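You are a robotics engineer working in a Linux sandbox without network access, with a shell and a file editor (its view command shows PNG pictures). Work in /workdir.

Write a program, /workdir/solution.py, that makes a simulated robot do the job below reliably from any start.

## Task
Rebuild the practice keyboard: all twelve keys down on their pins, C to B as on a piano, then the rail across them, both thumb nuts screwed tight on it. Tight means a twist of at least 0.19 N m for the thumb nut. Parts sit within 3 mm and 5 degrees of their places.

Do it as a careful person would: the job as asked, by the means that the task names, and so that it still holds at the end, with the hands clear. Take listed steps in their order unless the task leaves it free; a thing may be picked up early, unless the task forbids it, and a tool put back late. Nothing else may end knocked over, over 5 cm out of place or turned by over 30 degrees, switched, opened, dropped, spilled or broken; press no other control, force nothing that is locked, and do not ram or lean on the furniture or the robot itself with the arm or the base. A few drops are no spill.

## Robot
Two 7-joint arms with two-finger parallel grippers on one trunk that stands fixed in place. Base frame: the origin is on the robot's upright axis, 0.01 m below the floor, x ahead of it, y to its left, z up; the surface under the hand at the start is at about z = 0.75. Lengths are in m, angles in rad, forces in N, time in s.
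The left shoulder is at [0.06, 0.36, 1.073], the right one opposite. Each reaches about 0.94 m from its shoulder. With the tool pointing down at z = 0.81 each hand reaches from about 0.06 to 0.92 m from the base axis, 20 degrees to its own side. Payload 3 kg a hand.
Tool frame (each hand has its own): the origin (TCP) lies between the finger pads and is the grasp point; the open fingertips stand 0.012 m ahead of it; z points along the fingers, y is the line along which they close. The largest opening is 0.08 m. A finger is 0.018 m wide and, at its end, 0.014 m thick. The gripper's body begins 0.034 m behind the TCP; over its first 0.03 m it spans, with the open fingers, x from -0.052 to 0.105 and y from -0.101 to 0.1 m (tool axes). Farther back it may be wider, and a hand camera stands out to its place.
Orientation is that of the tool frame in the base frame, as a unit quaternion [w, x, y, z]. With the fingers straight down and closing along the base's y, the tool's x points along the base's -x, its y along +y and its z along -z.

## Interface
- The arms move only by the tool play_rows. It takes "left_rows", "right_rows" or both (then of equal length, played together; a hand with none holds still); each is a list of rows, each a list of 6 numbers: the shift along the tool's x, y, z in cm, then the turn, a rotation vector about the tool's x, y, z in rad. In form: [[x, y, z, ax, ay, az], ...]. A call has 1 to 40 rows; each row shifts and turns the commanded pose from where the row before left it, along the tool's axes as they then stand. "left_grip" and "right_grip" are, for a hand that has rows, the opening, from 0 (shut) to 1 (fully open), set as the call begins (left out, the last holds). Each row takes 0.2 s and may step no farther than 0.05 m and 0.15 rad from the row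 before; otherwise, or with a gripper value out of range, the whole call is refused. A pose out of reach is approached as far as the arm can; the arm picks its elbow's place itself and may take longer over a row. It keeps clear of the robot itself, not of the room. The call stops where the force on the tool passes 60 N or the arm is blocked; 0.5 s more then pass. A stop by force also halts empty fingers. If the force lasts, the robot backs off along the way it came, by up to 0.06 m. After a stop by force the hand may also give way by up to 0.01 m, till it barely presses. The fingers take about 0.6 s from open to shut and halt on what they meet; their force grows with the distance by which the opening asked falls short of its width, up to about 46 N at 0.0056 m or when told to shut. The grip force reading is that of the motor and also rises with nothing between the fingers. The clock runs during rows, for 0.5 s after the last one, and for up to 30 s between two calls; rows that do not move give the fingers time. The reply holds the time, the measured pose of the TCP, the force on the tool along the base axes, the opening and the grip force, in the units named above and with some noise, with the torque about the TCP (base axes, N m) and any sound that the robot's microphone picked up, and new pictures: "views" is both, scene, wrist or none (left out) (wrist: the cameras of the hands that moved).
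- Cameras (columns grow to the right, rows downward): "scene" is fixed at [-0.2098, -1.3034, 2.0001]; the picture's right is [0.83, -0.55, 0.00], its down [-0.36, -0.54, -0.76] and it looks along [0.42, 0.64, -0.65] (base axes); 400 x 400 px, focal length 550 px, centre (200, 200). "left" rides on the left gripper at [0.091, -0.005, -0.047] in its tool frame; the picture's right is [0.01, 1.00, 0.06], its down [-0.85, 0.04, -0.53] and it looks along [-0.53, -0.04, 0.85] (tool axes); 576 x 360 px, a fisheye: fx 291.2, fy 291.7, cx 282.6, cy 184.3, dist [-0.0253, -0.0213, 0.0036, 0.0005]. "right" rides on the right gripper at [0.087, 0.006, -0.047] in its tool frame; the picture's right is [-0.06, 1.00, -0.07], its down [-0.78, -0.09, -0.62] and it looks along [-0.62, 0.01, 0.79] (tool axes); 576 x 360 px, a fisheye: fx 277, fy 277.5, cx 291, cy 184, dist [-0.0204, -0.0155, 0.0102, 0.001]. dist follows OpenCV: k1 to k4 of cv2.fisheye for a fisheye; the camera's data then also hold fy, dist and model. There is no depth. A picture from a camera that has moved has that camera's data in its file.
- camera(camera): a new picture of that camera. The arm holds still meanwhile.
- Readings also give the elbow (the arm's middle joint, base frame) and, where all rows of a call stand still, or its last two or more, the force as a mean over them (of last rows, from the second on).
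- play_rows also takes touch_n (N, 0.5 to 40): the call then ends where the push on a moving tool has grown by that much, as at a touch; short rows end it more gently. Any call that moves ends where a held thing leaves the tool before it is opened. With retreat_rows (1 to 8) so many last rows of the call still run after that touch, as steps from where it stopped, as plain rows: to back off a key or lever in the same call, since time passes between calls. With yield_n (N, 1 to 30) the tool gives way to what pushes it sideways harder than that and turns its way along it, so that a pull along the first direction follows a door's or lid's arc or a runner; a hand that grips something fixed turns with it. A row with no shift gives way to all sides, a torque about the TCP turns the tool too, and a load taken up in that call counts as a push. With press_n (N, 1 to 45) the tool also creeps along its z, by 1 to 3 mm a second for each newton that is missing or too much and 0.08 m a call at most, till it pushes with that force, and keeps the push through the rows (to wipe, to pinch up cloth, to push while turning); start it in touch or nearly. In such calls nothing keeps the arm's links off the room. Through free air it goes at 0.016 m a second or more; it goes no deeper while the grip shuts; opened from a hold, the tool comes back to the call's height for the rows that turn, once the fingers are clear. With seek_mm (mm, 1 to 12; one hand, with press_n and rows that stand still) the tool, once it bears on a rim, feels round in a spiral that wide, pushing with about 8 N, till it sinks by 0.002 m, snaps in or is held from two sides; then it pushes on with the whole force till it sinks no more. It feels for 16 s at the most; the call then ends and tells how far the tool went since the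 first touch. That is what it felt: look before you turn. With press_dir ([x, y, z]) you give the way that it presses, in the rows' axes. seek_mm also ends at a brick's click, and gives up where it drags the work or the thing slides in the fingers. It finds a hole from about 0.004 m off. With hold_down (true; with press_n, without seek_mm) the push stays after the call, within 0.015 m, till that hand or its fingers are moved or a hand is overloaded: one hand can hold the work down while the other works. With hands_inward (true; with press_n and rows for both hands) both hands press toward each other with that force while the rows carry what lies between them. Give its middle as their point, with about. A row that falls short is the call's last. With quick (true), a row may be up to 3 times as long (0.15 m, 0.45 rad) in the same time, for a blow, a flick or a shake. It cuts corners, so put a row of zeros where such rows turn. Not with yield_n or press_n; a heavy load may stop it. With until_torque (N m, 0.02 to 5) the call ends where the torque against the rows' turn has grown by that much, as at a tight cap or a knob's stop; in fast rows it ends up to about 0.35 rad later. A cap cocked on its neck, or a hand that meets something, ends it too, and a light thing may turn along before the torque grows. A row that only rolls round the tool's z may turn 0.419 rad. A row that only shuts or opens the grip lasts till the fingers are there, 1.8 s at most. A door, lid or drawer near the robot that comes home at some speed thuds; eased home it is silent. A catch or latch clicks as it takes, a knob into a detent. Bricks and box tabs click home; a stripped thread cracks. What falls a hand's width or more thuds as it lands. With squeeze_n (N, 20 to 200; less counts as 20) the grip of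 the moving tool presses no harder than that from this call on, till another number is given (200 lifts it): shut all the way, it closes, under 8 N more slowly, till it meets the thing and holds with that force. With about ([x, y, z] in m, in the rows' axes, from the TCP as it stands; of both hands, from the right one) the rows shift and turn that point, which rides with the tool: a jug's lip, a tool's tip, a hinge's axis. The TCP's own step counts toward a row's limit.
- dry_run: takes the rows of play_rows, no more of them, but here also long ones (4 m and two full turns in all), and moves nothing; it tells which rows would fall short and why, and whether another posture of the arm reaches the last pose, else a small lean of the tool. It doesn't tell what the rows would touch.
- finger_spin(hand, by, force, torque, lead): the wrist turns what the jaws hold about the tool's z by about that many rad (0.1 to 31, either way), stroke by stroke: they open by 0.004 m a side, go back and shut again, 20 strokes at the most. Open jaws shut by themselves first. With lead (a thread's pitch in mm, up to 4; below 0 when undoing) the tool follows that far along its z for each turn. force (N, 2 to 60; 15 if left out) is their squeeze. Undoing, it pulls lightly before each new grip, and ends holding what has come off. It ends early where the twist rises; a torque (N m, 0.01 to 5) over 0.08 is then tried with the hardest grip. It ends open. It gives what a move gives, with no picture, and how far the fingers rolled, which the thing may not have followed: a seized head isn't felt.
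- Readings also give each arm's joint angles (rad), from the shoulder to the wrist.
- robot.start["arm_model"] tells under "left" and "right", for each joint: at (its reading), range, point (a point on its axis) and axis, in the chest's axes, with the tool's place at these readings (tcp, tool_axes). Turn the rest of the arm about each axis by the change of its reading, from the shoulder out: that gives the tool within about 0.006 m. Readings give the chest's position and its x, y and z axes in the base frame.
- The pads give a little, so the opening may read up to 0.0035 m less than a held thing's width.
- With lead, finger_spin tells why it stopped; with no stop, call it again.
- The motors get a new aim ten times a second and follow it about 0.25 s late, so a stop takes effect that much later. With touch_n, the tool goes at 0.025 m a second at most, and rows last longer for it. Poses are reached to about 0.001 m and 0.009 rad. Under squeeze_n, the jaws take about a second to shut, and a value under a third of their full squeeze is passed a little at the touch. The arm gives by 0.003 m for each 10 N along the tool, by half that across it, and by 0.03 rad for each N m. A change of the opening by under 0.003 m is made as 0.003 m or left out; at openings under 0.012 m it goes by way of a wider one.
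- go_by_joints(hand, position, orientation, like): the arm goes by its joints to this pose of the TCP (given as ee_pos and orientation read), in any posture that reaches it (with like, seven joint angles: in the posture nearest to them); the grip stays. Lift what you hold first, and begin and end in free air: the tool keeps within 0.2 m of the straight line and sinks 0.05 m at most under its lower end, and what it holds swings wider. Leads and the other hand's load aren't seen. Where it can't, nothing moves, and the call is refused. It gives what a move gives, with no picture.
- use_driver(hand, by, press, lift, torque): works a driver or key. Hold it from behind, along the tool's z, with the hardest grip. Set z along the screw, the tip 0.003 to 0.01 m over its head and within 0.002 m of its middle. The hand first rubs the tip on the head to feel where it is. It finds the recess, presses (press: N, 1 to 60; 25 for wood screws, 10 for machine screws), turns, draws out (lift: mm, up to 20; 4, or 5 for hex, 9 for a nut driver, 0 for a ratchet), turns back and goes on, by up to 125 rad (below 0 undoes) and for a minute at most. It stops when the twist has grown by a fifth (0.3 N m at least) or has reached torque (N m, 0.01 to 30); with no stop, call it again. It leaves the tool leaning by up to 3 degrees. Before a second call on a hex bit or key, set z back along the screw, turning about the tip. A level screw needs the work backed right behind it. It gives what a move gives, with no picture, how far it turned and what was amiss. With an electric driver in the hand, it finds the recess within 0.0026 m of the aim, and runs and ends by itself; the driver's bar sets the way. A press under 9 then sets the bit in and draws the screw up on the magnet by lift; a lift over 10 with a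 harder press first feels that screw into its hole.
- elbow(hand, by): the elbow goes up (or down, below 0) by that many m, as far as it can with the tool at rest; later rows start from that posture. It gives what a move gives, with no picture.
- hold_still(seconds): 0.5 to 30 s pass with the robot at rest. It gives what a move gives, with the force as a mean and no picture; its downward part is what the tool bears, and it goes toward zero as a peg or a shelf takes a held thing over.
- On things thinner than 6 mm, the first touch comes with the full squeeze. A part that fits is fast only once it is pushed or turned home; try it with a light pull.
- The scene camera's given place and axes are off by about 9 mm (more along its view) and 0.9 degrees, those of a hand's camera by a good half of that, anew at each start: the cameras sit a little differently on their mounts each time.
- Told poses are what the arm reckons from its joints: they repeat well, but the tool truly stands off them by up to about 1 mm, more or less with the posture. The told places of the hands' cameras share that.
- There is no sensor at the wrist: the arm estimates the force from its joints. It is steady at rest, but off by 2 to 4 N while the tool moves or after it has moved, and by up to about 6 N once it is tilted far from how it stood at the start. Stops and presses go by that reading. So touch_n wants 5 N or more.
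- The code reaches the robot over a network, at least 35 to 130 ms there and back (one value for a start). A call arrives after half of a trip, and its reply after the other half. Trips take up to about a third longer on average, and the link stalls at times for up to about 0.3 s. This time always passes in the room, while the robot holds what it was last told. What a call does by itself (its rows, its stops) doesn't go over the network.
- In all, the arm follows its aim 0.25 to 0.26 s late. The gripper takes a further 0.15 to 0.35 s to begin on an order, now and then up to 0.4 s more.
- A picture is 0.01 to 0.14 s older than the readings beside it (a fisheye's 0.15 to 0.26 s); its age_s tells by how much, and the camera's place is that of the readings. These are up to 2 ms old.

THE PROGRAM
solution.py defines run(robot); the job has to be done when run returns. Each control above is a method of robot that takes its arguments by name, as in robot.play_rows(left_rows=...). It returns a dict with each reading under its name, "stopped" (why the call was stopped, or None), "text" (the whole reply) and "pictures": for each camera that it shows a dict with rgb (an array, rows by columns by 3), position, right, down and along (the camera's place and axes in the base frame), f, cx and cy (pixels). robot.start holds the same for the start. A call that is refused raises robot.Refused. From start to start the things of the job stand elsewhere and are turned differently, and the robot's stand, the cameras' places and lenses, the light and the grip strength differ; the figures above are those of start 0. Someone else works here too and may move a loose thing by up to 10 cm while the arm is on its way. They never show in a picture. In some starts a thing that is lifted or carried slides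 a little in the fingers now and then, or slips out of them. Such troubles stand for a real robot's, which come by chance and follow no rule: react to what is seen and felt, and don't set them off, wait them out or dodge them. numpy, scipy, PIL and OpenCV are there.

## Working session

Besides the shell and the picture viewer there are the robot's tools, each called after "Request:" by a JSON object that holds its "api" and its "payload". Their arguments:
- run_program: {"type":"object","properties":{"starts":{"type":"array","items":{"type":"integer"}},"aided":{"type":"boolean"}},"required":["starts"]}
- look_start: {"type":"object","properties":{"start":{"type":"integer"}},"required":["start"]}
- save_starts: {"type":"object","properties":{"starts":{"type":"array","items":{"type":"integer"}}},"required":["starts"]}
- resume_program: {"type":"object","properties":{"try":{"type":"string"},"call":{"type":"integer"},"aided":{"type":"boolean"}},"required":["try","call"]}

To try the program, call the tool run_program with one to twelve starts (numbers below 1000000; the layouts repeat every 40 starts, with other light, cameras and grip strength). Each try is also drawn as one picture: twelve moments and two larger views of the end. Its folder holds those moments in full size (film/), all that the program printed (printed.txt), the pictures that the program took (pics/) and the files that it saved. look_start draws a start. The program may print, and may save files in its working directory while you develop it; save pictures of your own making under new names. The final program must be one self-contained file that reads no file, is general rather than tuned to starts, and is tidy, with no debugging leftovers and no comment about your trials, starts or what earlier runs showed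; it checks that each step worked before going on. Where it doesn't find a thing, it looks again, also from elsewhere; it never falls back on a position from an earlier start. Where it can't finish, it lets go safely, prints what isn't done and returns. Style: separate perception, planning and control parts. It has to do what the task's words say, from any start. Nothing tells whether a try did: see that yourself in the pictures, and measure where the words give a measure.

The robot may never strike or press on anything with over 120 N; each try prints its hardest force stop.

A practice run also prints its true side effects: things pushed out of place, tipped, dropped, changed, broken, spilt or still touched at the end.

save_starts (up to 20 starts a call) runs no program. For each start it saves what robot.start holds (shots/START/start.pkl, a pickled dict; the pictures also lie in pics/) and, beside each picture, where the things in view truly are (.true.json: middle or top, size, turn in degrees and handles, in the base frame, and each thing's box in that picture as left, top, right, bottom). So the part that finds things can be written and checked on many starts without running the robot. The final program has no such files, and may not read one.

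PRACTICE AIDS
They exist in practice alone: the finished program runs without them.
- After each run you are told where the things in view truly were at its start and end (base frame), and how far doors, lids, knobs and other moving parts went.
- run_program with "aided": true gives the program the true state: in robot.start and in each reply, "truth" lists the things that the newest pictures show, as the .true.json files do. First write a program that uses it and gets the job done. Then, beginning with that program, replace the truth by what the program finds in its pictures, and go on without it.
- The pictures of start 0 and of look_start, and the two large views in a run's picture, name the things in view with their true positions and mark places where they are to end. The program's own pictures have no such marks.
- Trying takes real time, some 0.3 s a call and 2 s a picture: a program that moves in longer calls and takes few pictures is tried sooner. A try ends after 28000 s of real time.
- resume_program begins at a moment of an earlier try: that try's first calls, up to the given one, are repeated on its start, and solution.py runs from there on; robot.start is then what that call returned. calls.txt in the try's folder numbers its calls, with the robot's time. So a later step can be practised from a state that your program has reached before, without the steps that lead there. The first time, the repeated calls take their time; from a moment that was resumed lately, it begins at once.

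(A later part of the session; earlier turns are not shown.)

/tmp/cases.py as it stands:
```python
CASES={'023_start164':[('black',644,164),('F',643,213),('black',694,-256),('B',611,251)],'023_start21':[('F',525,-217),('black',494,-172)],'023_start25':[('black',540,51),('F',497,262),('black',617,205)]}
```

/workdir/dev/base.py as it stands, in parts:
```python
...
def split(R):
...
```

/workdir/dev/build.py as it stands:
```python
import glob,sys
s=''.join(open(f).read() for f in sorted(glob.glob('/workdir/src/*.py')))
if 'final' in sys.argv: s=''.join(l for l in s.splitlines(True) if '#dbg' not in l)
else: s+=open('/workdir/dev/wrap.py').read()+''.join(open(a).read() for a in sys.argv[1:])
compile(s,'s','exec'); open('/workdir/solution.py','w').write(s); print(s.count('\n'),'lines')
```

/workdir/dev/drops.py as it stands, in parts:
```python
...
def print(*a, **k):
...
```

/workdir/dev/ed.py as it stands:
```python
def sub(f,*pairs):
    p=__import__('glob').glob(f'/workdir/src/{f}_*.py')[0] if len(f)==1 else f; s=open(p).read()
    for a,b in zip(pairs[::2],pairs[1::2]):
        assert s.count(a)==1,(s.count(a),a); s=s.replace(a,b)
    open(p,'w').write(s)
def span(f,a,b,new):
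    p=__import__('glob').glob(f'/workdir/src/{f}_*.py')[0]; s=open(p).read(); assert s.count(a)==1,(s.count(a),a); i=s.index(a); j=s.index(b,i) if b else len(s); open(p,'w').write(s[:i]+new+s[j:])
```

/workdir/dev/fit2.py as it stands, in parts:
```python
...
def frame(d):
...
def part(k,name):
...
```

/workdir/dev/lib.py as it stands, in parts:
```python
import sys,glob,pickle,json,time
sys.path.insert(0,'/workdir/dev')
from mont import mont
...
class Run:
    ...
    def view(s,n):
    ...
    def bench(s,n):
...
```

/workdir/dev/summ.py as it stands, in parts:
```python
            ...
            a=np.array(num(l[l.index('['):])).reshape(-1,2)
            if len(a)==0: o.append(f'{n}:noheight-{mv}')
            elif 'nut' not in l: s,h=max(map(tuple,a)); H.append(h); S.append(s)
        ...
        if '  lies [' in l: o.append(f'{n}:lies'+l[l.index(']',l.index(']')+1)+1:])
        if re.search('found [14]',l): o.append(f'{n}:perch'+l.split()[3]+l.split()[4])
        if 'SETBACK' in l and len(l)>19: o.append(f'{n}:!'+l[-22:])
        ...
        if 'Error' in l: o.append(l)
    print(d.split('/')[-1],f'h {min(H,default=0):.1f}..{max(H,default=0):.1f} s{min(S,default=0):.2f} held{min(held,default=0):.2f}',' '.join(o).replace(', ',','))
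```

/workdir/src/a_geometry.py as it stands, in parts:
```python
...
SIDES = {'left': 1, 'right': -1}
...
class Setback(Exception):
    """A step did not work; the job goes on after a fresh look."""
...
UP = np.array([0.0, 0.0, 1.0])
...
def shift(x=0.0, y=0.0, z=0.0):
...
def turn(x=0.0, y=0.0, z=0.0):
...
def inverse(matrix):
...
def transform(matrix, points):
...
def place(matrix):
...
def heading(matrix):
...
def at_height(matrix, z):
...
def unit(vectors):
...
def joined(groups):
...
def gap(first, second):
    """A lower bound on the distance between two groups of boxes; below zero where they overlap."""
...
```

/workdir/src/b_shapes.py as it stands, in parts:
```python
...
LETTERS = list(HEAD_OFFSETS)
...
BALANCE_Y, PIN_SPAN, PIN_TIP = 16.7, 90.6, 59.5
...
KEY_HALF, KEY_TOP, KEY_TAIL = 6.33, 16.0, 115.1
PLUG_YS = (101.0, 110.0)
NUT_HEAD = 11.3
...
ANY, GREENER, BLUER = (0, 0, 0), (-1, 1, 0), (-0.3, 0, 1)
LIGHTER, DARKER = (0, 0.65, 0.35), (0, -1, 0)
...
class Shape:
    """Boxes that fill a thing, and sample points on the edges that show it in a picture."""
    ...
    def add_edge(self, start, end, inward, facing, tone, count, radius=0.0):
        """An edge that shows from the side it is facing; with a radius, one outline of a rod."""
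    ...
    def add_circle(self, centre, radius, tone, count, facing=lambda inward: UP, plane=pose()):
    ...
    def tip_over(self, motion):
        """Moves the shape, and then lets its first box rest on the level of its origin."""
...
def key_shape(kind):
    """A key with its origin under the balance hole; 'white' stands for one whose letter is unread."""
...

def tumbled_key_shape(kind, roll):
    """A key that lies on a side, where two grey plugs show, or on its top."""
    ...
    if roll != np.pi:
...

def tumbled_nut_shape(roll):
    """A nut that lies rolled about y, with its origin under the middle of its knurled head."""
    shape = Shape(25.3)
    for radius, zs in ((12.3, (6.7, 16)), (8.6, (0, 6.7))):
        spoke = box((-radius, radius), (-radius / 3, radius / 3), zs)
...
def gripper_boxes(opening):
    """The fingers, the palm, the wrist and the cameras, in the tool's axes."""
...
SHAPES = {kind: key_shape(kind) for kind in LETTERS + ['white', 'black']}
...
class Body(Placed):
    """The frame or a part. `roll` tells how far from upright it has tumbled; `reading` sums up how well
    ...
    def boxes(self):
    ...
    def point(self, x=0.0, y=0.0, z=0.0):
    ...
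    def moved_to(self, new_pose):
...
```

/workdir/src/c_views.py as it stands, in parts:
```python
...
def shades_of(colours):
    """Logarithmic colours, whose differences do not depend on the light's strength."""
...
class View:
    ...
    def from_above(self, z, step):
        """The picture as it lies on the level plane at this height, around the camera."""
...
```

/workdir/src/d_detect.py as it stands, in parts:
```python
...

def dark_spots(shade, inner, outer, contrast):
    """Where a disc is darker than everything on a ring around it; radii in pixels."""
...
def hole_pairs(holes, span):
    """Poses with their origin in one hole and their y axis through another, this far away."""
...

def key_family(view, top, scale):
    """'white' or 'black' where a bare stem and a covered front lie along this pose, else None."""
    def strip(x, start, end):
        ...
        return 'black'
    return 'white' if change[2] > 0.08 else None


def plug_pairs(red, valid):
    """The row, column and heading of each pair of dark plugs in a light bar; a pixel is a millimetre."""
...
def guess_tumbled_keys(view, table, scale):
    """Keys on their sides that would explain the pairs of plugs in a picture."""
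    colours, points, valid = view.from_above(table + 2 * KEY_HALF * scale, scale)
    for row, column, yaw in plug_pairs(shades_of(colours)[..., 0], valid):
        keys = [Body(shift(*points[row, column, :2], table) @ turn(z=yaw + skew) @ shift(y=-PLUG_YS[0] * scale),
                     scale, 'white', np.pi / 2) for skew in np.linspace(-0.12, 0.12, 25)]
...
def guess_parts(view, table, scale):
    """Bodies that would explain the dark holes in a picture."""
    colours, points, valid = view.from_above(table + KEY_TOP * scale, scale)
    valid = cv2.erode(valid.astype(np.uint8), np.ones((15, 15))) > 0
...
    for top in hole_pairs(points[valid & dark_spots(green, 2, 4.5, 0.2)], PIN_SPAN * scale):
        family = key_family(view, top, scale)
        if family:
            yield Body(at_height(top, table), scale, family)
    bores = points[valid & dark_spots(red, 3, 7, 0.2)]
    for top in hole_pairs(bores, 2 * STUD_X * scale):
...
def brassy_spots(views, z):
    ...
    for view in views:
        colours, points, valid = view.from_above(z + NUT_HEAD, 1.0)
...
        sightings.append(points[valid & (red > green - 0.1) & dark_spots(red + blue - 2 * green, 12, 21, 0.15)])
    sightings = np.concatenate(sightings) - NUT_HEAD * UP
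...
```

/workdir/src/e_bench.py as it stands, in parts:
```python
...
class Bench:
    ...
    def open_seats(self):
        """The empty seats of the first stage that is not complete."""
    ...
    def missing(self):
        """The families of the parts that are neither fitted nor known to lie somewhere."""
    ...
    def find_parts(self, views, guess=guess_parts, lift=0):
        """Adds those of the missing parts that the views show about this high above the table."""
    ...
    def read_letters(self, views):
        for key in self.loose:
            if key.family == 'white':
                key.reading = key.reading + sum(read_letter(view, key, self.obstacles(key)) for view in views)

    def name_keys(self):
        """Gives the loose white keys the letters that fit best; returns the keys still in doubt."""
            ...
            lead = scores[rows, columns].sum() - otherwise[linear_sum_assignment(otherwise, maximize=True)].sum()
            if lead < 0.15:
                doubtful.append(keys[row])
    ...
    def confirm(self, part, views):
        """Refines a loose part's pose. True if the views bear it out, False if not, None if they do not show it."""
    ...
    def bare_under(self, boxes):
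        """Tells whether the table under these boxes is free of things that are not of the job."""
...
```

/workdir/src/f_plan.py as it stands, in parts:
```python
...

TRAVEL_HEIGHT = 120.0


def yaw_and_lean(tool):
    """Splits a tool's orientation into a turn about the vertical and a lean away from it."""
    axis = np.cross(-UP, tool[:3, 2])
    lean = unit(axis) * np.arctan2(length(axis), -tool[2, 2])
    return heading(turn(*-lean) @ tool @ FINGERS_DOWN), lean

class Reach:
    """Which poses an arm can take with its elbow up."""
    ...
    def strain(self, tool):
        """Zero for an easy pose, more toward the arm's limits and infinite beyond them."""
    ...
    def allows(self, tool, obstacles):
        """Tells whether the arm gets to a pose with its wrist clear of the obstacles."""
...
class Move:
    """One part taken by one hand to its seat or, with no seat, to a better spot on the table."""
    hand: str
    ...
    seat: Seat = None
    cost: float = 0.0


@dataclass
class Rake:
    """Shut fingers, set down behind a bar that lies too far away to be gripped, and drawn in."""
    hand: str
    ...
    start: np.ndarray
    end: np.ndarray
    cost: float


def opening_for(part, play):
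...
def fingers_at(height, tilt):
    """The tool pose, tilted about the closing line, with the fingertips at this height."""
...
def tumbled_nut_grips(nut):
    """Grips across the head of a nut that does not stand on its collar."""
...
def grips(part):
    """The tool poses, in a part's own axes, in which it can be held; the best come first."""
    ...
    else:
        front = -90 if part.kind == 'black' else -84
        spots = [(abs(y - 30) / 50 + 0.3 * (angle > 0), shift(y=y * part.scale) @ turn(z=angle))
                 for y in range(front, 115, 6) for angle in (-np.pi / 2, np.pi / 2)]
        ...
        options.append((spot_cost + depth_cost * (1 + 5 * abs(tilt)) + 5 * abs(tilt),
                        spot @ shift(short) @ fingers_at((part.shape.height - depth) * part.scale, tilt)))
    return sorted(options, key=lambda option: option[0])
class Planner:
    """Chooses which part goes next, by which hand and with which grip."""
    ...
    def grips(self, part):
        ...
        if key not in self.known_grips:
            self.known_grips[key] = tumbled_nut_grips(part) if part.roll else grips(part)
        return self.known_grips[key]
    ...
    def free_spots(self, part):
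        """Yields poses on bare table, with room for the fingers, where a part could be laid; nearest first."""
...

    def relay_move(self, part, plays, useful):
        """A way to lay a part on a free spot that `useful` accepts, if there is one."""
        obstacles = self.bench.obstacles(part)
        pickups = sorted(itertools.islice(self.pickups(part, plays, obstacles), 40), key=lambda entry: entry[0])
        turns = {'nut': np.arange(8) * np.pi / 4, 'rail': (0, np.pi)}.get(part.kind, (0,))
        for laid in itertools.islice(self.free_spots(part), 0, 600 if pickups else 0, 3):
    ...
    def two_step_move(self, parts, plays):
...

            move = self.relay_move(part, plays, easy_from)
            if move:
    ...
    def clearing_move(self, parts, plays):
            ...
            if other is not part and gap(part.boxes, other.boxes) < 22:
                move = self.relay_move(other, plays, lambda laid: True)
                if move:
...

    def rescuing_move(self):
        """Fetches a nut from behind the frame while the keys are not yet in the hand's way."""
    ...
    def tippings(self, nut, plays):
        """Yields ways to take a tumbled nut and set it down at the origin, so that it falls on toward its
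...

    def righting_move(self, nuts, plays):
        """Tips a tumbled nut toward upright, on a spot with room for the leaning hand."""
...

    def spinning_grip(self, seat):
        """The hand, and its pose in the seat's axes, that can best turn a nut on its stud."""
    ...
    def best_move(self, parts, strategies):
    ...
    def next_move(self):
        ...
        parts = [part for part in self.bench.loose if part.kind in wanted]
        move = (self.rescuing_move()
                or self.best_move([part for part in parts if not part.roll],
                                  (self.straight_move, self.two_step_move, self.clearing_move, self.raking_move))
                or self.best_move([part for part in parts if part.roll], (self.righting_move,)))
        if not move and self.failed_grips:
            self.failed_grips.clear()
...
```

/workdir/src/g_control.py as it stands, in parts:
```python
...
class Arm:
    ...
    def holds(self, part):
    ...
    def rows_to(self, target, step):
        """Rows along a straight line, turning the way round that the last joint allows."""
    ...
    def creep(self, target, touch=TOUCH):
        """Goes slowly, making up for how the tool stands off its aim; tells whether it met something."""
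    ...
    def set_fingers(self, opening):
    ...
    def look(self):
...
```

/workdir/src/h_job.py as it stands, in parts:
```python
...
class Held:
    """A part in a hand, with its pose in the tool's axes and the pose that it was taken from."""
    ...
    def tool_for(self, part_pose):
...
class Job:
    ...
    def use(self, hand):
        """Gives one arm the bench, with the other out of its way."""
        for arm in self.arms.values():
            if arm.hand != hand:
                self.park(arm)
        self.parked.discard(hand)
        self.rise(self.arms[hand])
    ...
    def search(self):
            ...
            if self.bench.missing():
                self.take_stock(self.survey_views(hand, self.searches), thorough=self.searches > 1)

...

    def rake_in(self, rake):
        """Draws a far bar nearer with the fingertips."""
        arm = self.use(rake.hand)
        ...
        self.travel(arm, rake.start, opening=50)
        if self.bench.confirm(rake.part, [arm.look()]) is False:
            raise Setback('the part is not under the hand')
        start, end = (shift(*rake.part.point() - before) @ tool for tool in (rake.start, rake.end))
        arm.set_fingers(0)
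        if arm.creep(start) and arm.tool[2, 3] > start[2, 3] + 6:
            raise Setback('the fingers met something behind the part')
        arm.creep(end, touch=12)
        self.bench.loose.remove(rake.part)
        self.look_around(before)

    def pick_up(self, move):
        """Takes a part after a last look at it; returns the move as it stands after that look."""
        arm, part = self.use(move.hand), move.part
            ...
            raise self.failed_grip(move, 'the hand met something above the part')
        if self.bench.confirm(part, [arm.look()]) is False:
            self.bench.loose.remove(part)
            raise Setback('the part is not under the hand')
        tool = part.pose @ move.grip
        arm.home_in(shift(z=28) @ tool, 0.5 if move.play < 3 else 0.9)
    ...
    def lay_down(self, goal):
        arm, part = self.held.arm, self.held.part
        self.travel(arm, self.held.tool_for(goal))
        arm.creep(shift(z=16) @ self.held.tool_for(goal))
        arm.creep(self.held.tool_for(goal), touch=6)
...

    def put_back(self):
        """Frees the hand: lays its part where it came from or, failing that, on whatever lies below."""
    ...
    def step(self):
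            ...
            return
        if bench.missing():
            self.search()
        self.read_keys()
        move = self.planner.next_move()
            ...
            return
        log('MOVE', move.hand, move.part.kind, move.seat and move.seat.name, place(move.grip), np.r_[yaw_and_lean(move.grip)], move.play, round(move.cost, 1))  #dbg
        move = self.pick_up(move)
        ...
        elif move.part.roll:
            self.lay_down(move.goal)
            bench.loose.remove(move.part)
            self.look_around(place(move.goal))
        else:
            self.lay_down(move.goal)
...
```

```bash
cd /workdir && cat > /tmp/e.py <<'EOF'
import sys; sys.path.insert(0,'/workdir/dev')
from ed import *
span('b','def tumbled_key_shape(','def tumbled_nut_shape(','''def tumbled_key_shape(family, roll):
    """A key that lies on a side, where two grey plugs show, or on its top."""
    if roll == np.pi:
        shape = key_shape(family)
        shape.upright = shift(z=KEY_TOP) @ turn(y=roll)
        return shape
    shape = Shape(KEY_TOP, 2 * KEY_HALF)
    shape.boxes = SHAPES[family].boxes
    face, forward = np.array([-np.sign(roll), 0, 0]), (0, -1, 0)
    lines = [((-100, 0), (KEY_TAIL, 0), UP, LIGHTER, 20), ((KEY_TAIL, 0), (KEY_TAIL, KEY_TOP), forward, ANY, 2),
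             ((-30 if family == 'black' else -100, KEY_TOP), (KEY_TAIL, KEY_TOP), -UP, LIGHTER, 18)]
    if family == 'black':
        lines += [((-100, 4), (-34.5, 4), UP, DARKER, 8), ((-34.5, 4), (-34.5, KEY_TOP), forward, DARKER, 3)]
    for start, end, inward, tone, count in lines:
        shape.add_edge((KEY_HALF * face[0], *start), (KEY_HALF * face[0], *end), inward, face, tone, count)
    for y in PLUG_YS:
        shape.add_circle((KEY_HALF * face[0], y, 8), 4.2, DARKER, 7, lambda inward: face, turn(y=np.pi / 2))
    shape.tip_over(turn(y=roll) @ shift(z=-KEY_TOP / 2))
    return shape


''')
sub('d',
'''    """'white' or 'black' where a bare stem and a covered front lie along this pose, else None."""''',
'''    """Whether the front of the key along this pose is 'white', 'black' or 'bare'; None if there is no key."""''',
"def key_family(","def key_front(",
"return 'white' if change[2] > 0.08 else None","return 'white' if change[2] > 0.08 else 'bare'",
'''def plug_pairs(red, valid):''','''def keys_by_holes(view, table, scale):
    """The pose and the front's colour of each key whose two holes show in a picture."""
    shades, points, valid = top_view(view, table + KEY_TOP * scale, scale)
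    return [(at_height(top, table), key_front(view, top, scale))
            for top in hole_pairs(points[valid & dark_spots(shades[1], 2, 4.5, 0.2)], PIN_SPAN * scale)]


def plug_pairs(red, valid):''',
'''def dark_spots(shade''','''def top_view(view, z, step):
    """The red, green and blue shades of a picture on a level plane, their places, and where they are valid."""
    colours, points, valid = view.from_above(z, step)
    return cv2.split(shades_of(colours)), points, cv2.erode(valid.astype(np.uint8), np.ones((15, 15))) > 0


def dark_spots(shade''',
'''    """Keys on their sides that would explain the pairs of plugs in a picture."""
    colours, points, valid = view.from_above(table + 2 * KEY_HALF * scale, scale)
    for row, column, yaw in plug_pairs(shades_of(colours)[..., 0], valid):
''','''    """Keys that would explain the bare undersides and the pairs of plugs in a picture."""
    for lying, front in keys_by_holes(view, table, scale):
        if front == 'bare':
            yield Body(lying, scale, 'white', np.pi)
    shades, points, valid = top_view(view, table + 2 * KEY_HALF * scale, scale)
    for row, column, yaw in plug_pairs(shades[0], valid):
''',
'''    """Bodies that would explain the dark holes in a picture."""
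    colours, points, valid = view.from_above(table + KEY_TOP * scale, scale)
    valid = cv2.erode(valid.astype(np.uint8), np.ones((15, 15))) > 0
    red, green, blue = shades_of(colours).transpose(2, 0, 1)
    for top in hole_pairs(points[valid & dark_spots(green, 2, 4.5, 0.2)], PIN_SPAN * scale):
        family = key_family(view, top, scale)
        if family:
            yield Body(at_height(top, table), scale, family)
''','''    """Upright parts that would explain the dark holes in a picture."""
    for lying, front in keys_by_holes(view, table, scale):
        if front in ('white', 'black'):
            yield Body(lying, scale, front)
    (red, _, blue), points, valid = top_view(view, table + KEY_TOP * scale, scale)
''',
'''        colours, points, valid = view.from_above(z + NUT_HEAD, 1.0)
        red, green, blue = shades_of(colours).transpose(2, 0, 1)
''','''        (red, green, blue), points, valid = top_view(view, z + NUT_HEAD, 1.0)
''')
sub('e',"            if key.family == 'white':\n","            if key.family == 'white' and not key.roll:\n","if lead < 0.15:","if lead < 0.15 and not keys[row].roll:")
sub('f',
'''    """One part taken by one hand to its seat or, with no seat, to a better spot on the table."""''',
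'''    """One part taken by one hand to its seat, to the other hand for an onward move, or to a spot on the table."""''',
"    cost: float = 0.0\n","    cost: float = 0.0\n    onward: 'Move' = None\n",
'''    """Shut fingers, set down behind a bar that lies too far away to be gripped, and drawn in."""''',
'''    """Shut fingers that slide a part to where it can be gripped, from behind it or from on top."""''',
"    end: np.ndarray\n    cost: float\n","    end: np.ndarray\n    cost: float\n    on_top: bool = False\n",
"        front = -90 if part.kind == 'black' else -84\n","        front = -84 if part.kind != 'black' else -18 if part.roll else -90\n",
"fingers_at((part.shape.height - depth) * part.scale, tilt)","fingers_at(max(part.shape.height - depth, 3) * part.scale, tilt)",
"tumbled_nut_grips(part) if part.roll else grips(part)","tumbled_nut_grips(part) if part.roll and part.kind == 'nut' else grips(part)",
'''    def relay_move(self, part, plays, useful):
        """A way to lay a part on a free spot that `useful` accepts, if there is one."""
        obstacles = self.bench.obstacles(part)
        pickups = sorted(itertools.islice(self.pickups(part, plays, obstacles), 40), key=lambda entry: entry[0])
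''','''    def best_pickups(self, part, plays, count=40):
        pickups = self.pickups(part, plays, self.bench.obstacles(part))
        return sorted(itertools.islice(pickups, count), key=lambda pickup: pickup[0])

    def relay_move(self, part, pickups, useful=lambda laid: True):
        """A way to lay a part on a free spot that `useful` accepts, if there is one."""
        obstacles = self.bench.obstacles(part)
''',
"self.relay_move(part, plays, easy_from)","self.relay_move(part, self.best_pickups(part, plays), easy_from)",
"self.relay_move(other, plays, lambda laid: True)","self.relay_move(other, self.best_pickups(other, plays))",
'''    def rescuing_move(self):''','''    def drags(self, part, plays, angle, distance):
        """Yields the ways to slide a part this way and this far with the fingertips on its top."""
        obstacles, body = self.bench.obstacles(part), part.boxes[0]
        way = turn(z=heading(part.pose) + angle)[:3, 0]
        shifts = [shift(*step * way) for step in np.linspace(0, distance, 5)]
        gaps = [gap(moved @ part.boxes, obstacles) for moved in shifts]
        if min(gaps) < min(gaps[0], 3) or gaps[-1] < 20 or not self.bench.bare_under([shifts[-1] @ body]):
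            return
        top = shift(*place(body)[:2] + 3 * way[:2], part.point(z=part.shape.height)[2])
        for (hand, reach), yaw in itertools.product(self.reaches.items(), (-np.pi / 2, np.pi / 2, 0, np.pi)):
            path = [moved @ top @ turn(z=heading(part.pose) + yaw) @ fingers_at(0, 0) for moved in shifts]
            cost = sum(reach.strain(tool) for tool in path) + distance / 100
            if np.isfinite(cost) and gap(joined(tool @ gripper_boxes(0) for tool in path), obstacles) > plays[-1]:
                yield Rake(hand, part, path[0], path[-1], cost, on_top=True)

    def dragging_move(self, parts, plays):
        """Slides a part away from what leaves the fingers no room."""
        ways = list(itertools.product(np.arange(8) * np.pi / 4, (35, 60)))
        drags = [drag for part in parts if gap(part.boxes, self.bench.obstacles(part)) < 20
                 for way in ways for drag in self.drags(part, plays, *way)]
        return min(drags, key=lambda drag: drag.cost, default=None)

    def rescuing_move(self):''',
'''        move = (self.rescuing_move()
                or self.best_move([part for part in parts if not part.roll],
                                  (self.straight_move, self.two_step_move, self.clearing_move, self.raking_move))
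                or self.best_move([part for part in parts if part.roll], (self.righting_move,)))
''','''        upright, tumbled = [part for part in parts if not part.roll], [part for part in parts if part.roll]
        move = (self.rescuing_move()
                or self.best_move(upright, (self.straight_move, self.two_step_move, self.clearing_move))
                or self.best_move(tumbled, (self.righting_move, self.clearing_move))
                or self.best_move(parts, (self.raking_move, self.dragging_move)))
''')
span('f','    def righting_move(self, nuts, plays):','    def spinning_grip(','''    def tipping_move(self, nut, plays):
        """Tips a tumbled nut toward upright, on a spot with room for the leaning hand."""
        obstacles = self.bench.obstacles(nut)
        spots = list(itertools.islice(self.free_spots(nut.moved_to(shift(EASY_X, *nut.point()[1:]))), 0, 400, 4))
        moves = sorted(self.tippings(nut, plays), key=lambda move: move.cost)
        for move, laid, yaw in itertools.product(moves[:2] + moves[2::9], spots, np.arange(8) * 3 * np.pi / 4):
            reach, goal = self.reaches[move.hand], shift(*laid.point()) @ turn(z=yaw) @ move.goal
            tool = goal @ move.grip
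            hand = tool @ gripper_boxes(opening_for(nut, 5))
            if (reach.strain(tool) < 0.3 and reach.allows(tool, obstacles) and gap(hand, obstacles) > 15
                    and self.bench.bare_under(hand[:7])):
                return replace(move, goal=goal)
        return None

    def meetings(self, key, turned, hand, grip):
        """Yields the cost, the held key's pose and the other hand's grip for ways to hand it over."""
        giver, taker = self.reaches[hand], self.reaches[other_hand(hand)]
        change = key.shape.upright @ inverse(turned.shape.upright)
        change[:3, 3] *= key.scale
        upright_grips = [other for cost, other in self.grips(turned) if other[2, 2] < -0.99 and other[2, 3] < 16.5]
        others = [other for other in upright_grips
                  if gap(grip @ gripper_boxes(HANDOVER_OPENING), change @ other @ gripper_boxes(HANDOVER_OPENING)) > 20]
        for yaw, share, other in itertools.product(np.arange(12) * np.pi / 6, (0.35, 0.5, 0.65), others[:2]):
            meeting = (shift(EASY_X, 0, self.bench.table + 240) @ turn(z=yaw)
                       @ turn(y=share * (turned.roll - key.roll)))
            given, taken = meeting @ grip, meeting @ change @ other
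            apart = giver.side * (transform(given, (0, 0, -200)) - transform(taken, (0, 0, -200)))[1]
            cost = giver.strain(given) + taker.strain(taken) - apart / 300
            if apart > 250 and np.isfinite(cost):
                yield cost, meeting, other

    def handover_move(self, key, plays):
        """Passes a tumbled key to the other hand, which lays it down a quarter turn nearer to upright."""
        turned = Body(key.pose, key.scale, key.family, key.roll - np.copysign(np.pi / 2, key.roll))
        for cost, hand, grip, play in self.best_pickups(key, plays, 200):
            for _, meeting, other in sorted(self.meetings(key, turned, hand, grip), key=lambda way: way[0])[:1]:
                onward = self.relay_move(turned, [(0, other_hand(hand), other, 5)])
                if onward:
                    return Move(hand, key, grip, play, meeting, None, cost, onward)
        return None

    def righting_move(self, parts, plays):
        moves = ((self.tipping_move if part.kind == 'nut' else self.handover_move)(part, plays) for part in parts)
        return next(filter(None, moves), None)

''')
sub('f',"TRAVEL_HEIGHT = 120.0\n","TRAVEL_HEIGHT = 120.0\nEASY_X = 520.0\nHANDOVER_OPENING = 36.0\n\n\ndef other_hand(hand):\n    return 'left' if hand == 'right' else 'right'\n")
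sub('b',"    shape = Shape(25.3)\n","    shape = Shape(25.3, 16 if roll == np.pi else 24)\n")
sub('h',
'''        for arm in self.arms.values():
            if arm.hand != hand:
                self.park(arm)
''','''        self.park(self.arms[other_hand(hand)])
''',
'''        """Draws a far bar nearer with the fingertips."""''','''        """Slides a part with the fingertips."""''',
'''        if arm.creep(start) and arm.tool[2, 3] > start[2, 3] + 6:
            raise Setback('the fingers met something behind the part')
        arm.creep(end, touch=12)
''','''        if arm.creep(start) and arm.tool[2, 3] > start[2, 3] + 6:
            raise Setback('the fingers met something on their way to the part')
        if rake.on_top:
            arm.creep(shift(z=-6) @ start, touch=6)
            arm.play(arm.rows_to(shift(*place(end) - place(start)) @ arm.aim, 4), press_n=8)
        else:
            arm.creep(end, touch=12)
''',
'''        if self.bench.confirm(rake.part, [arm.look()]) is False:
            raise Setback('the part is not under the hand')
''','''        self.last_look(arm, rake.part)
''',
'''        if self.bench.confirm(part, [arm.look()]) is False:
            self.bench.loose.remove(part)
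            raise Setback('the part is not under the hand')
''','''        self.last_look(arm, part)
''',
'''    def rake_in(self, rake):''','''    def last_look(self, arm, part):
        if self.bench.confirm(part, [arm.look()]) is False:
            self.bench.loose.remove(part)
            raise Setback('the part is not under the hand')

    def rake_in(self, rake):''',
'''        arm, part = self.held.arm, self.held.part
        self.travel(arm, self.held.tool_for(goal))
''','''        arm, part = self.use(self.held.arm.hand), self.held.part
        self.travel(arm, self.held.tool_for(goal))
''',
'''    def put_back(self):''','''    def hand_over(self, move):
        """Passes the held key to the other hand in the air."""
        giver, taker, onward = self.held.arm, self.arms[move.onward.hand], move.onward
        self.work_spot = place(move.goal)
        giver.move(at_height(giver.aim, move.goal[2, 3]))
        giver.move(self.held.tool_for(move.goal))
        taken = self.held.carried().as_if(onward.part) @ onward.grip
        self.parked.discard(taker.hand)
        taker.move(shift(y=160 * SIDES[taker.hand]) @ taken @ shift(z=-70), opening=HANDOVER_OPENING)
        taker.move(taken @ shift(z=-70))
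        if not taker.creep(taken):
            taker.set_fingers(0)
        if taker.holds(onward.part):
            self.held = Held(taker, onward.part, inverse(onward.grip), onward.goal)
        empty = self.arms[other_hand(self.held.arm.hand)]
        empty.set_fingers(HANDOVER_OPENING)
        empty.move(empty.aim @ shift(z=-70), step=14)
        empty.move(shift(y=160 * SIDES[empty.hand]) @ empty.aim)
        if empty is taker:
            raise self.failed_grip(move, 'the other hand did not get hold of the key')

    def turn_over(self, move):
        """Lays the held, tumbled part down anew and sees how it lies then."""
        if move.onward:
            self.hand_over(move)
            move = move.onward
        self.lay_down(move.goal)
        self.bench.loose.remove(move.part)
        self.look_around(place(move.goal))

    def put_back(self):''',
'''            self.lay_down(move.goal)
            bench.loose.remove(move.part)
            self.look_around(place(move.goal))
''','''            self.turn_over(move)
''',
'''        if bench.missing():
            self.search()
''','''        if bench.missing() and (self.setbacks or not self.searches):
            self.search()
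''',
"thorough=self.searches > 1)","thorough=self.setbacks > 0)",
"move.play, round(move.cost, 1))  #dbg","move.play, round(move.cost, 1), 'TURN' * bool(move.part.roll))  #dbg")
sub('f','''        change = key.shape.upright @ inverse(turned.shape.upright)
        change[:3, 3] *= key.scale
''','''        change = inverse(key.pose) @ key.as_if(turned)
''')
sub('b','''        return Body(new_pose, self.scale, self.kind, self.roll)
''','''        return Body(new_pose, self.scale, self.kind, self.roll)

    def as_if(self, other):
        """The pose in which the same part, modelled as lying on another side, covers this one."""
        return self.matrix @ self.shape.upright @ inverse(other.matrix @ other.shape.upright) @ other.pose
''')
EOF
python /tmp/e.py && cat > /tmp/a.py <<'EOF'
exec(open('/workdir/dev/lib.py').read()); exec(open('/tmp/cases.py').read())
for run,cs in CASES.items():
    r=Run(run); ns=sorted(r.ST)[-18:]; V=[r.view(n) for n in ns]; b=r.bench(ns[-1]); t=time.time(); b.find_parts(V,guess_tumbled_keys); print(run,len(r.R),b.missing(),round(time.time()-t))
    for p in b.loose: p.reading=1.0*(np.array(LETTERS)==p.kind)
    P=Planner(b,{h:Reach(r.R[0][2],h) for h in SIDES})
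    for _ in range(14):
        if b.open_seats()[0].kind=='rail': break
        b.name_keys(); t=time.time(); m=P.next_move(); t=round(time.time()-t)
        if not m: print('  stuck',t); break
        if isinstance(m,Rake): print('  rake',t,m.part.kind,m.on_top,place(m.end)-place(m.start)); m.part.pose=shift(*place(m.end)-place(m.start))@m.part.pose; continue
        if m.onward:
            o=m.onward; print('  hand',t,m.hand,m.part.kind,place(m.grip),place(o.grip),np.r_[yaw_and_lean(m.goal@m.grip)][:3],np.r_[yaw_and_lean(m.part.moved_to(m.goal).as_if(o.part)@o.grip)][:3],place(o.goal)); b.loose.remove(m.part); o.part.pose=o.goal; b.loose.append(o.part); continue
        print('  move',t,m.part.kind,bool(m.seat)); m.part.pose=m.goal
        if m.seat: b.loose.remove(m.part); b.fitted[m.seat]=m.part
EOF
python /tmp/a.py
```

```text
023_start164 1635 [] 32
  hand 1 left F [ 0.   31.03 15.1 ] [  0.   -68.26  15.62] [-0.52 -0.88  0.51] [ 2.62  0.48 -0.27] [ 660.41 -328.61  744.77]
  move 0 B True
  hand 2 left F [ 0.   31.03 15.1 ] [  0.   -68.26  15.62] [-2.62 -0.48 -0.27] [0.52 0.88 0.51] [ 705.41 -193.61  744.77]
  move 0 F True
  hand 1 right black [ 0.   31.03 15.1 ] [  0.   -68.26  15.62] [0.52 0.88 0.51] [-2.62 -0.48 -0.27] [570.41 286.39 744.77]
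  move 0 black True
  stuck 1
023_start21 1368 [] 28
  move 0 A True
  hand 3 right F [ 0.   29.07 14.91] [  0.   -69.77  15.39] [0.52 0.88 0.51] [-2.62 -0.48 -0.27] [501.65 306.66 730.23]
  move 0 F True
  rake 6 B True [ 2.98 34.87  0.  ]
  move 0 B True
  hand 0 right black [ 0.   29.07 14.91] [  0.   -69.77  15.39] [ 2.62  0.48 -0.27] [-0.52 -0.88  0.51] [ 501.65 -233.34  730.23]
  move 0 black True
023_start25 2036 [] 29
  move 2 C False
  move 0 C True
  hand 3 left F [ 0.    6.12 15.06] [  0.   -85.69  15.57] [-2.62 -0.48 -0.27] [0.52 0.88 0.51] [508.93 162.68 741.15]
  move 0 F True
  hand 4 left black [ 0.   30.6  15.06] [  0.   -67.33  15.57] [-2.62 -0.48 -0.27] [0.52 0.88 0.51] [583.93 162.68 741.15]
  move 0 black True
  rake 6 E True [27.32 21.88  0.  ]
  move 0 E True
  stuck 1
```

```bash
cd /workdir && python - <<'EOF'
import sys; sys.path.insert(0,'/workdir/dev')
from ed import *
sub('f',"taker.strain(taken) - apart / 300","taker.strain(taken) + 4 * abs(share - 0.5) - apart / 300")
sub('/tmp/a.py',"if not m: print('  stuck',t); break","""if not m:
            for p in b.loose:
                if p.roll:
                    ob=b.obstacles(p); print('stuck',place(inverse(b.frame.pose)@p.pose),heading(inverse(b.frame.pose)@p.pose))
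                    for a in (0,np.pi):
                        way=turn(z=heading(p.pose)+a)[:3,0]; top=shift(*place(p.boxes[0])[:2]+3*way[:2],p.point(z=p.shape.height)[2])
                        print(np.array([gap(shift(*s*way)@p.boxes,ob) for s in (0,15,35,60)]),[b.bare_under([shift(*s*way)@p.boxes[0]]) for s in (35,60)],np.array([gap(top@turn(z=heading(p.pose)+y)@fingers_at(0,0)@gripper_boxes(0),ob) for y in (-1.57,1.57,0,3.14)]))
            break""","print('  move',t,m.part.kind,bool(m.seat)); ","")
EOF
python /tmp/a.py | grep -v hand
```

```text
023_start164 1635 [] 33
stuck [-134.88  -14.22   -0.2 ] -0.08999631938947633
[  3.72 -11.22 -13.08 -13.08] [np.True_, np.True_] [-19.16 -19.11 -10.75 -20.75]
[ 3.72 18.66 35.05 24.31] [np.True_, np.True_] [-19.16 -19.11 -10.75 -20.75]
023_start21 1368 [] 29
  rake 6 B True [ 2.98 34.87  0.  ]
023_start25 2036 [] 27
  rake 5 E True [27.32 21.88  0.  ]
stuck [-121.82   23.73   -0.67] -0.005881936727157367
[  2.29 -12.25 -12.25 -12.25] [np.True_, np.True_] [ -6.11 -14.51  -5.53  -5.48]
[ 2.29 17.29 37.29 61.68] [np.True_, np.True_] [-2.45 -8.51  0.47 -2.45]
```

```bash
cd /workdir && python - <<'EOF'
import sys; sys.path.insert(0,'/workdir/dev')
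from ed import *
span('f',"        top = shift(*place(body)[:2] + 3","    def dragging_move(",'''        along = max(body[:3, :2].T, key=length)
        for share, yaw in itertools.product((0, -0.45, 0.45, -0.85, 0.85) if part.kind != 'nut' else (0,), range(4)):
            spot = place(body) + share * along + 3 * way + part.shape.height * part.scale / 2 * UP
            path = [moved @ shift(*spot) @ turn(z=heading(part.pose) + yaw * np.pi / 2) @ fingers_at(0, 0)
                    for moved in shifts]
            hands = [tool @ gripper_boxes(0) for tool in path]
            if gap(joined(hands), obstacles) > plays[-1] and gap(hands[0], part.boxes) > -5:
                for hand, reach in self.reaches.items():
                    cost = reach.strain(path[0]) + reach.strain(path[-1]) + abs(share) + distance / 100
                    if np.isfinite(cost):
                        yield Rake(hand, part, path[0], path[-1], cost + abs(way @ unit(along)), on_top=True)

''')
sub('f',"            spot = place(body) + share * along + 3 * way + part.shape.height * part.scale / 2 * UP\n","            spot = part.point(z=part.shape.height) + share * along + 3 * way\n")
EOF
python /tmp/a.py | cut -c1-130; python dev/mkresume.py 023_start25 2030; cat > /tmp/prep.py <<'EOF'
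def _prepare(job):
    job.work_spot = np.array([540, 150, 741.]); job.setbacks = 1
EOF
python dev/build.py /tmp/resume.py /tmp/prep.py; grep -n "MOVE\|DROP" runs/023_start25/log.txt | tail -2 | cut -c1-80;  grep -n "SETBACK n" runs/023_start25/log.txt | head -1
```

```text
023_start164 1635 [] 32
  hand 0 left F [ 0.   31.03 15.1 ] [  0.   -68.26  15.62] [-0.52 -0.88  0.51] [ 2.62  0.48 -0.27] [ 660.41 -328.61  744.77]
  hand 2 left F [ 0.   31.03 15.1 ] [  0.   -68.26  15.62] [-2.62 -0.48 -0.27] [0.52 0.88 0.51] [ 705.41 -193.61  744.77]
  hand 1 right black [ 0.   31.03 15.1 ] [  0.   -68.26  15.62] [0.52 0.88 0.51] [-2.62 -0.48 -0.27] [570.41 286.39 744.77]
  rake 1 black True [-1.42 34.97  0.  ]
  hand 1 left black [ 0.   68.26 17.85] [  0.   -31.03  15.62] [-2.62 -0.48 -0.27] [0.52 0.88 0.51] [ 660.41 -193.61  744.77]
023_start21 1368 [] 29
  hand 3 right F [ 0.   29.07 14.91] [  0.   -69.77  15.39] [0.52 0.88 0.51] [-2.62 -0.48 -0.27] [501.65 306.66 730.23]
  rake 6 B True [ 2.98 34.87  0.  ]
  hand 0 right black [ 0.   29.07 14.91] [  0.   -69.77  15.39] [ 2.62  0.48 -0.27] [-0.52 -0.88  0.51] [ 501.65 -233.34  730.23]
023_start25 2036 [] 28
  hand 3 left F [ 0.    6.12 15.06] [  0.   -85.69  15.57] [-2.62 -0.48 -0.27] [0.52 0.88 0.51] [508.93 162.68 741.15]
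  hand 4 left black [ 0.   30.6  15.06] [  0.   -67.33  15.57] [-2.62 -0.48 -0.27] [0.52 0.88 0.51] [583.93 162.68 741.15]
  rake 6 E True [ 3.85 34.79  0.  ]
  rake 1 black True [ 2.59 34.9   0.  ]
  hand 1 left black [ 0.   30.6  17.77] [  0.   -67.33  15.57] [-0.52 -0.88  0.51] [ 2.62  0.48 -0.27] [493.93 162.68 741.15]
2028 ['E', 'rail', 'nut', 'nut', 'C']
2162 lines
1498:1973 3245 MOVE right E key 5 (E) [ 0.   42.84 15.57] [ 1.57  0.   -0.    0.
1536:2026 3333 MOVE right E key 5 (E) [ 0.   55.08 15.57] [ 1.57  0.   -0.    0.
```

Request:
{"api": "resume_program", "payload": {"try": "023_start25", "call": 2028, "aided": true}}

```text
start 25: the program ran to its end; ended at 4383 s after 411 calls; force stops 0; side effects: none; picture: runs/024_start25/film.png
truly, at the start (base frame, m): practice keyboard frame middle [0.498, -0.076, 0.779], turned -94.0 degrees; white c key middle [0.544, 0.196, 0.748], turned -91.0 degrees; black key middle [0.637, -0.222, 0.754], turned 91.0 degrees; white d key middle [0.521, 0.416, 0.748], turned 126.0 degrees; black key middle [0.528, 0.153, 0.754], turned -84.0 degrees; white e key middle [0.519, 0.074, 0.748], turned -96.0 degrees; white f key middle [0.492, 0.259, 0.748], turned -97.0 degrees; black key middle [0.643, 0.34, 0.754], turned -102.0 degrees; white g key middle [0.5, -0.434, 0.748], turned 77.0 degrees; black key middle [0.534, -0.379, 0.754], turned -94.0 degrees; white a key middle [0.499, -0.271, 0.748], turned 82.0 degrees; black key middle [0.584, -0.549, 0.754], turned -64.0 degrees; white b key middle [0.514, -0.337, 0.748], turned -92.0 degrees; key rail middle [0.837, 0.153, 0.747], turned 12.0 degrees; thumb nut middle [0.724, 0.031, 0.748], turned -128.0 degrees; thumb nut middle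 [0.717, -0.392, 0.748], turned 74.0 degrees
truly, at the end (base frame, m): practice keyboard frame middle [0.496, -0.076, 0.779], turned -94.0 degrees; white c key middle [0.502, -0.004, 0.779], turned -93.0 degrees; black key middle [0.523, -0.044, 0.785], turned -94.0 degrees; white d key middle [0.499, -0.027, 0.779], turned -94.0 degrees; black key middle [0.517, -0.141, 0.785], turned -94.0 degrees; white e key middle [0.498, -0.052, 0.779], turned -94.0 degrees; white f key middle [0.497, -0.076, 0.779], turned -93.0 degrees; black key middle [0.519, -0.114, 0.785], turned -93.0 degrees; white g key middle [0.495, -0.1, 0.779], turned -93.0 degrees; black key middle [0.521, -0.086, 0.785], turned -93.0 degrees; white a key middle [0.494, -0.124, 0.779], turned -93.0 degrees; black key middle [0.524, -0.015, 0.785], turned -93.0 degrees; white b key middle [0.493, -0.149, 0.779], turned -93.0 degrees; key rail middle [0.493, -0.076, 0.798], turned -94.0 degrees; thumb nut middle [0.499, 0.023, 0.813], turned 141.0 degrees; thumb nut middle [0.487, -0.174, 0.813], turned -22.0 degrees
The keyboard is rebuilt.
```

```bash
cd /workdir && grep -E "MOVE|RAKE|found|SETBACK|ARMPRESS|UNTWIST|  ->|    >" runs/024_start25/log.txt | cut -c1-170 | head -50; python - <<'EOF'
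import sys; sys.path.insert(0,'/workdir/dev')
from ed import *
sub('/workdir/dev/summ.py',"if len(a)==0: o.append(f'{n}:noheight-{mv}')","if len(a)==0: pass",
"if re.search('found [14]',l): o.append(f'{n}:perch'+l.split()[3]+l.split()[4])","if 'TURN' in l: o.append(f'{n}:TURN')",
".replace(', ',','))",".replace(', ',',')[:1100])")
EOF
```

```text
 12 3362   found 0 white -1.6 [513.36 258.97 741.76] -0.0 0.97
 12 3362   found 0 black -1.6 [531.21  44.95 740.95] -0.0 0.96
 12 3362   found 0 black 1.6 [609.83 210.61 741.65] -0.0 0.95
 12 3362 MOVE left C None [  0.   -67.33  15.57] [-1.57  0.   -0.    0.  ] 5 2.7 
 26 3398 MOVE left C key 1 (C) [ 0.   30.6  15.57] [-1.57  0.   -0.    0.  ] 5 0.8 
 49 3430 MOVE left F None [  0.   -18.36  15.06] [ 1.57  0.   -0.    0.  ] 5 2.1 TURN
 81 3499   found 0 white 0.0 [506.96 163.03 741.15] -0.0 0.97
 81 3499 MOVE left F key 6 (F) [ 0.   30.6  15.57] [-1.57  0.   -0.    0.  ] 5 1.1 
103 3535 MOVE left black None [ 0.   30.6  15.06] [-1.57  0.   -0.    0.  ] 5 1.0 TURN
135 3602   found 0 black 0.0 [583.83 162.84 741.15] 0.0 0.95
135 3602 MOVE left black key 9 (black) [ 0.   30.6  15.57] [-1.57  0.   -0.    0.  ] 5 1.2 
158 3639 RAKE left E [536.91  74.26 769.47] [540.82 109.04 769.47]
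163 3654     > play_rows ["stopped in row 2 (left hand): the force on the tool changed by as much as was asked; the commanded pose now lies on the row's line, as far alon
171 3668   found 0 white 0.0 [541.93 103.79 741.15] 0.0 0.97
171 3668 MOVE left E key 5 (E) [ 0.   30.6  15.57] [-1.57  0.   -0.    0.  ] 3 1.6 
190 3700 RAKE left black [532.28  48.88 765.87] [534.98  83.78 765.87]
195 3710     > play_rows ["stopped in row 2 (left hand): the force on the tool changed by as much as was asked; the commanded pose now lies on the row's line, as far alon
203 3723   found 0 black -1.6 [536.2   79.79 740.73] -0.0 0.95
203 3723 MOVE left black None [ 0.   30.6  15.06] [-1.57  0.   -0.    0.  ] 2 2.0 TURN
222 3774 UNTWIST [2.473, -0.236, -1.913, 2.255, 0.155, 0.337, -2.257]
223 3778   -> [0.349, 0.089, 0.213, 2.224, 0.604, 0.407, -2.573]
237 3805   found 0 black 0.0 [494.88 162.23 741.15] -0.0 0.95
237 3805 MOVE right black key 11 (black) [ 0.   30.6  15.57] [-1.57  0.   -0.    0.  ] 5 1.2 
257 3846 MOVE left rail the rail [-51.     0.    15.06] [ 0.  0. -0.  0.] 5 2.0 
277 3879 MOVE right nut the right thumb nut [ 0.    0.   15.57] [ 0.79  0.   -0.    0.  ] 5 1.0 
291 3904     > play_rows ["stopped in row 4 (right hand): the force on the tool changed by as much as was asked; the commanded pose now lies on the row's line, as far alo
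327 4112     > finger_spin ['stopped: the twist at the wrist rose to the torque asked for']
340 4126 MOVE left nut the left thumb nut [ 0.    0.   15.57] [-2.36  0.   -0.    0.  ] 5 1.0 
355 4153     > play_rows ["stopped in row 4 (left hand): the force on the tool changed by as much as was asked; the commanded pose now lies on the row's line, as far alon
397 4363     > finger_spin ['stopped: the twist at the wrist rose to the torque asked for']
```

```bash
cd /workdir && python dev/build.py dev/drops.py
```

```text
2162 lines
```

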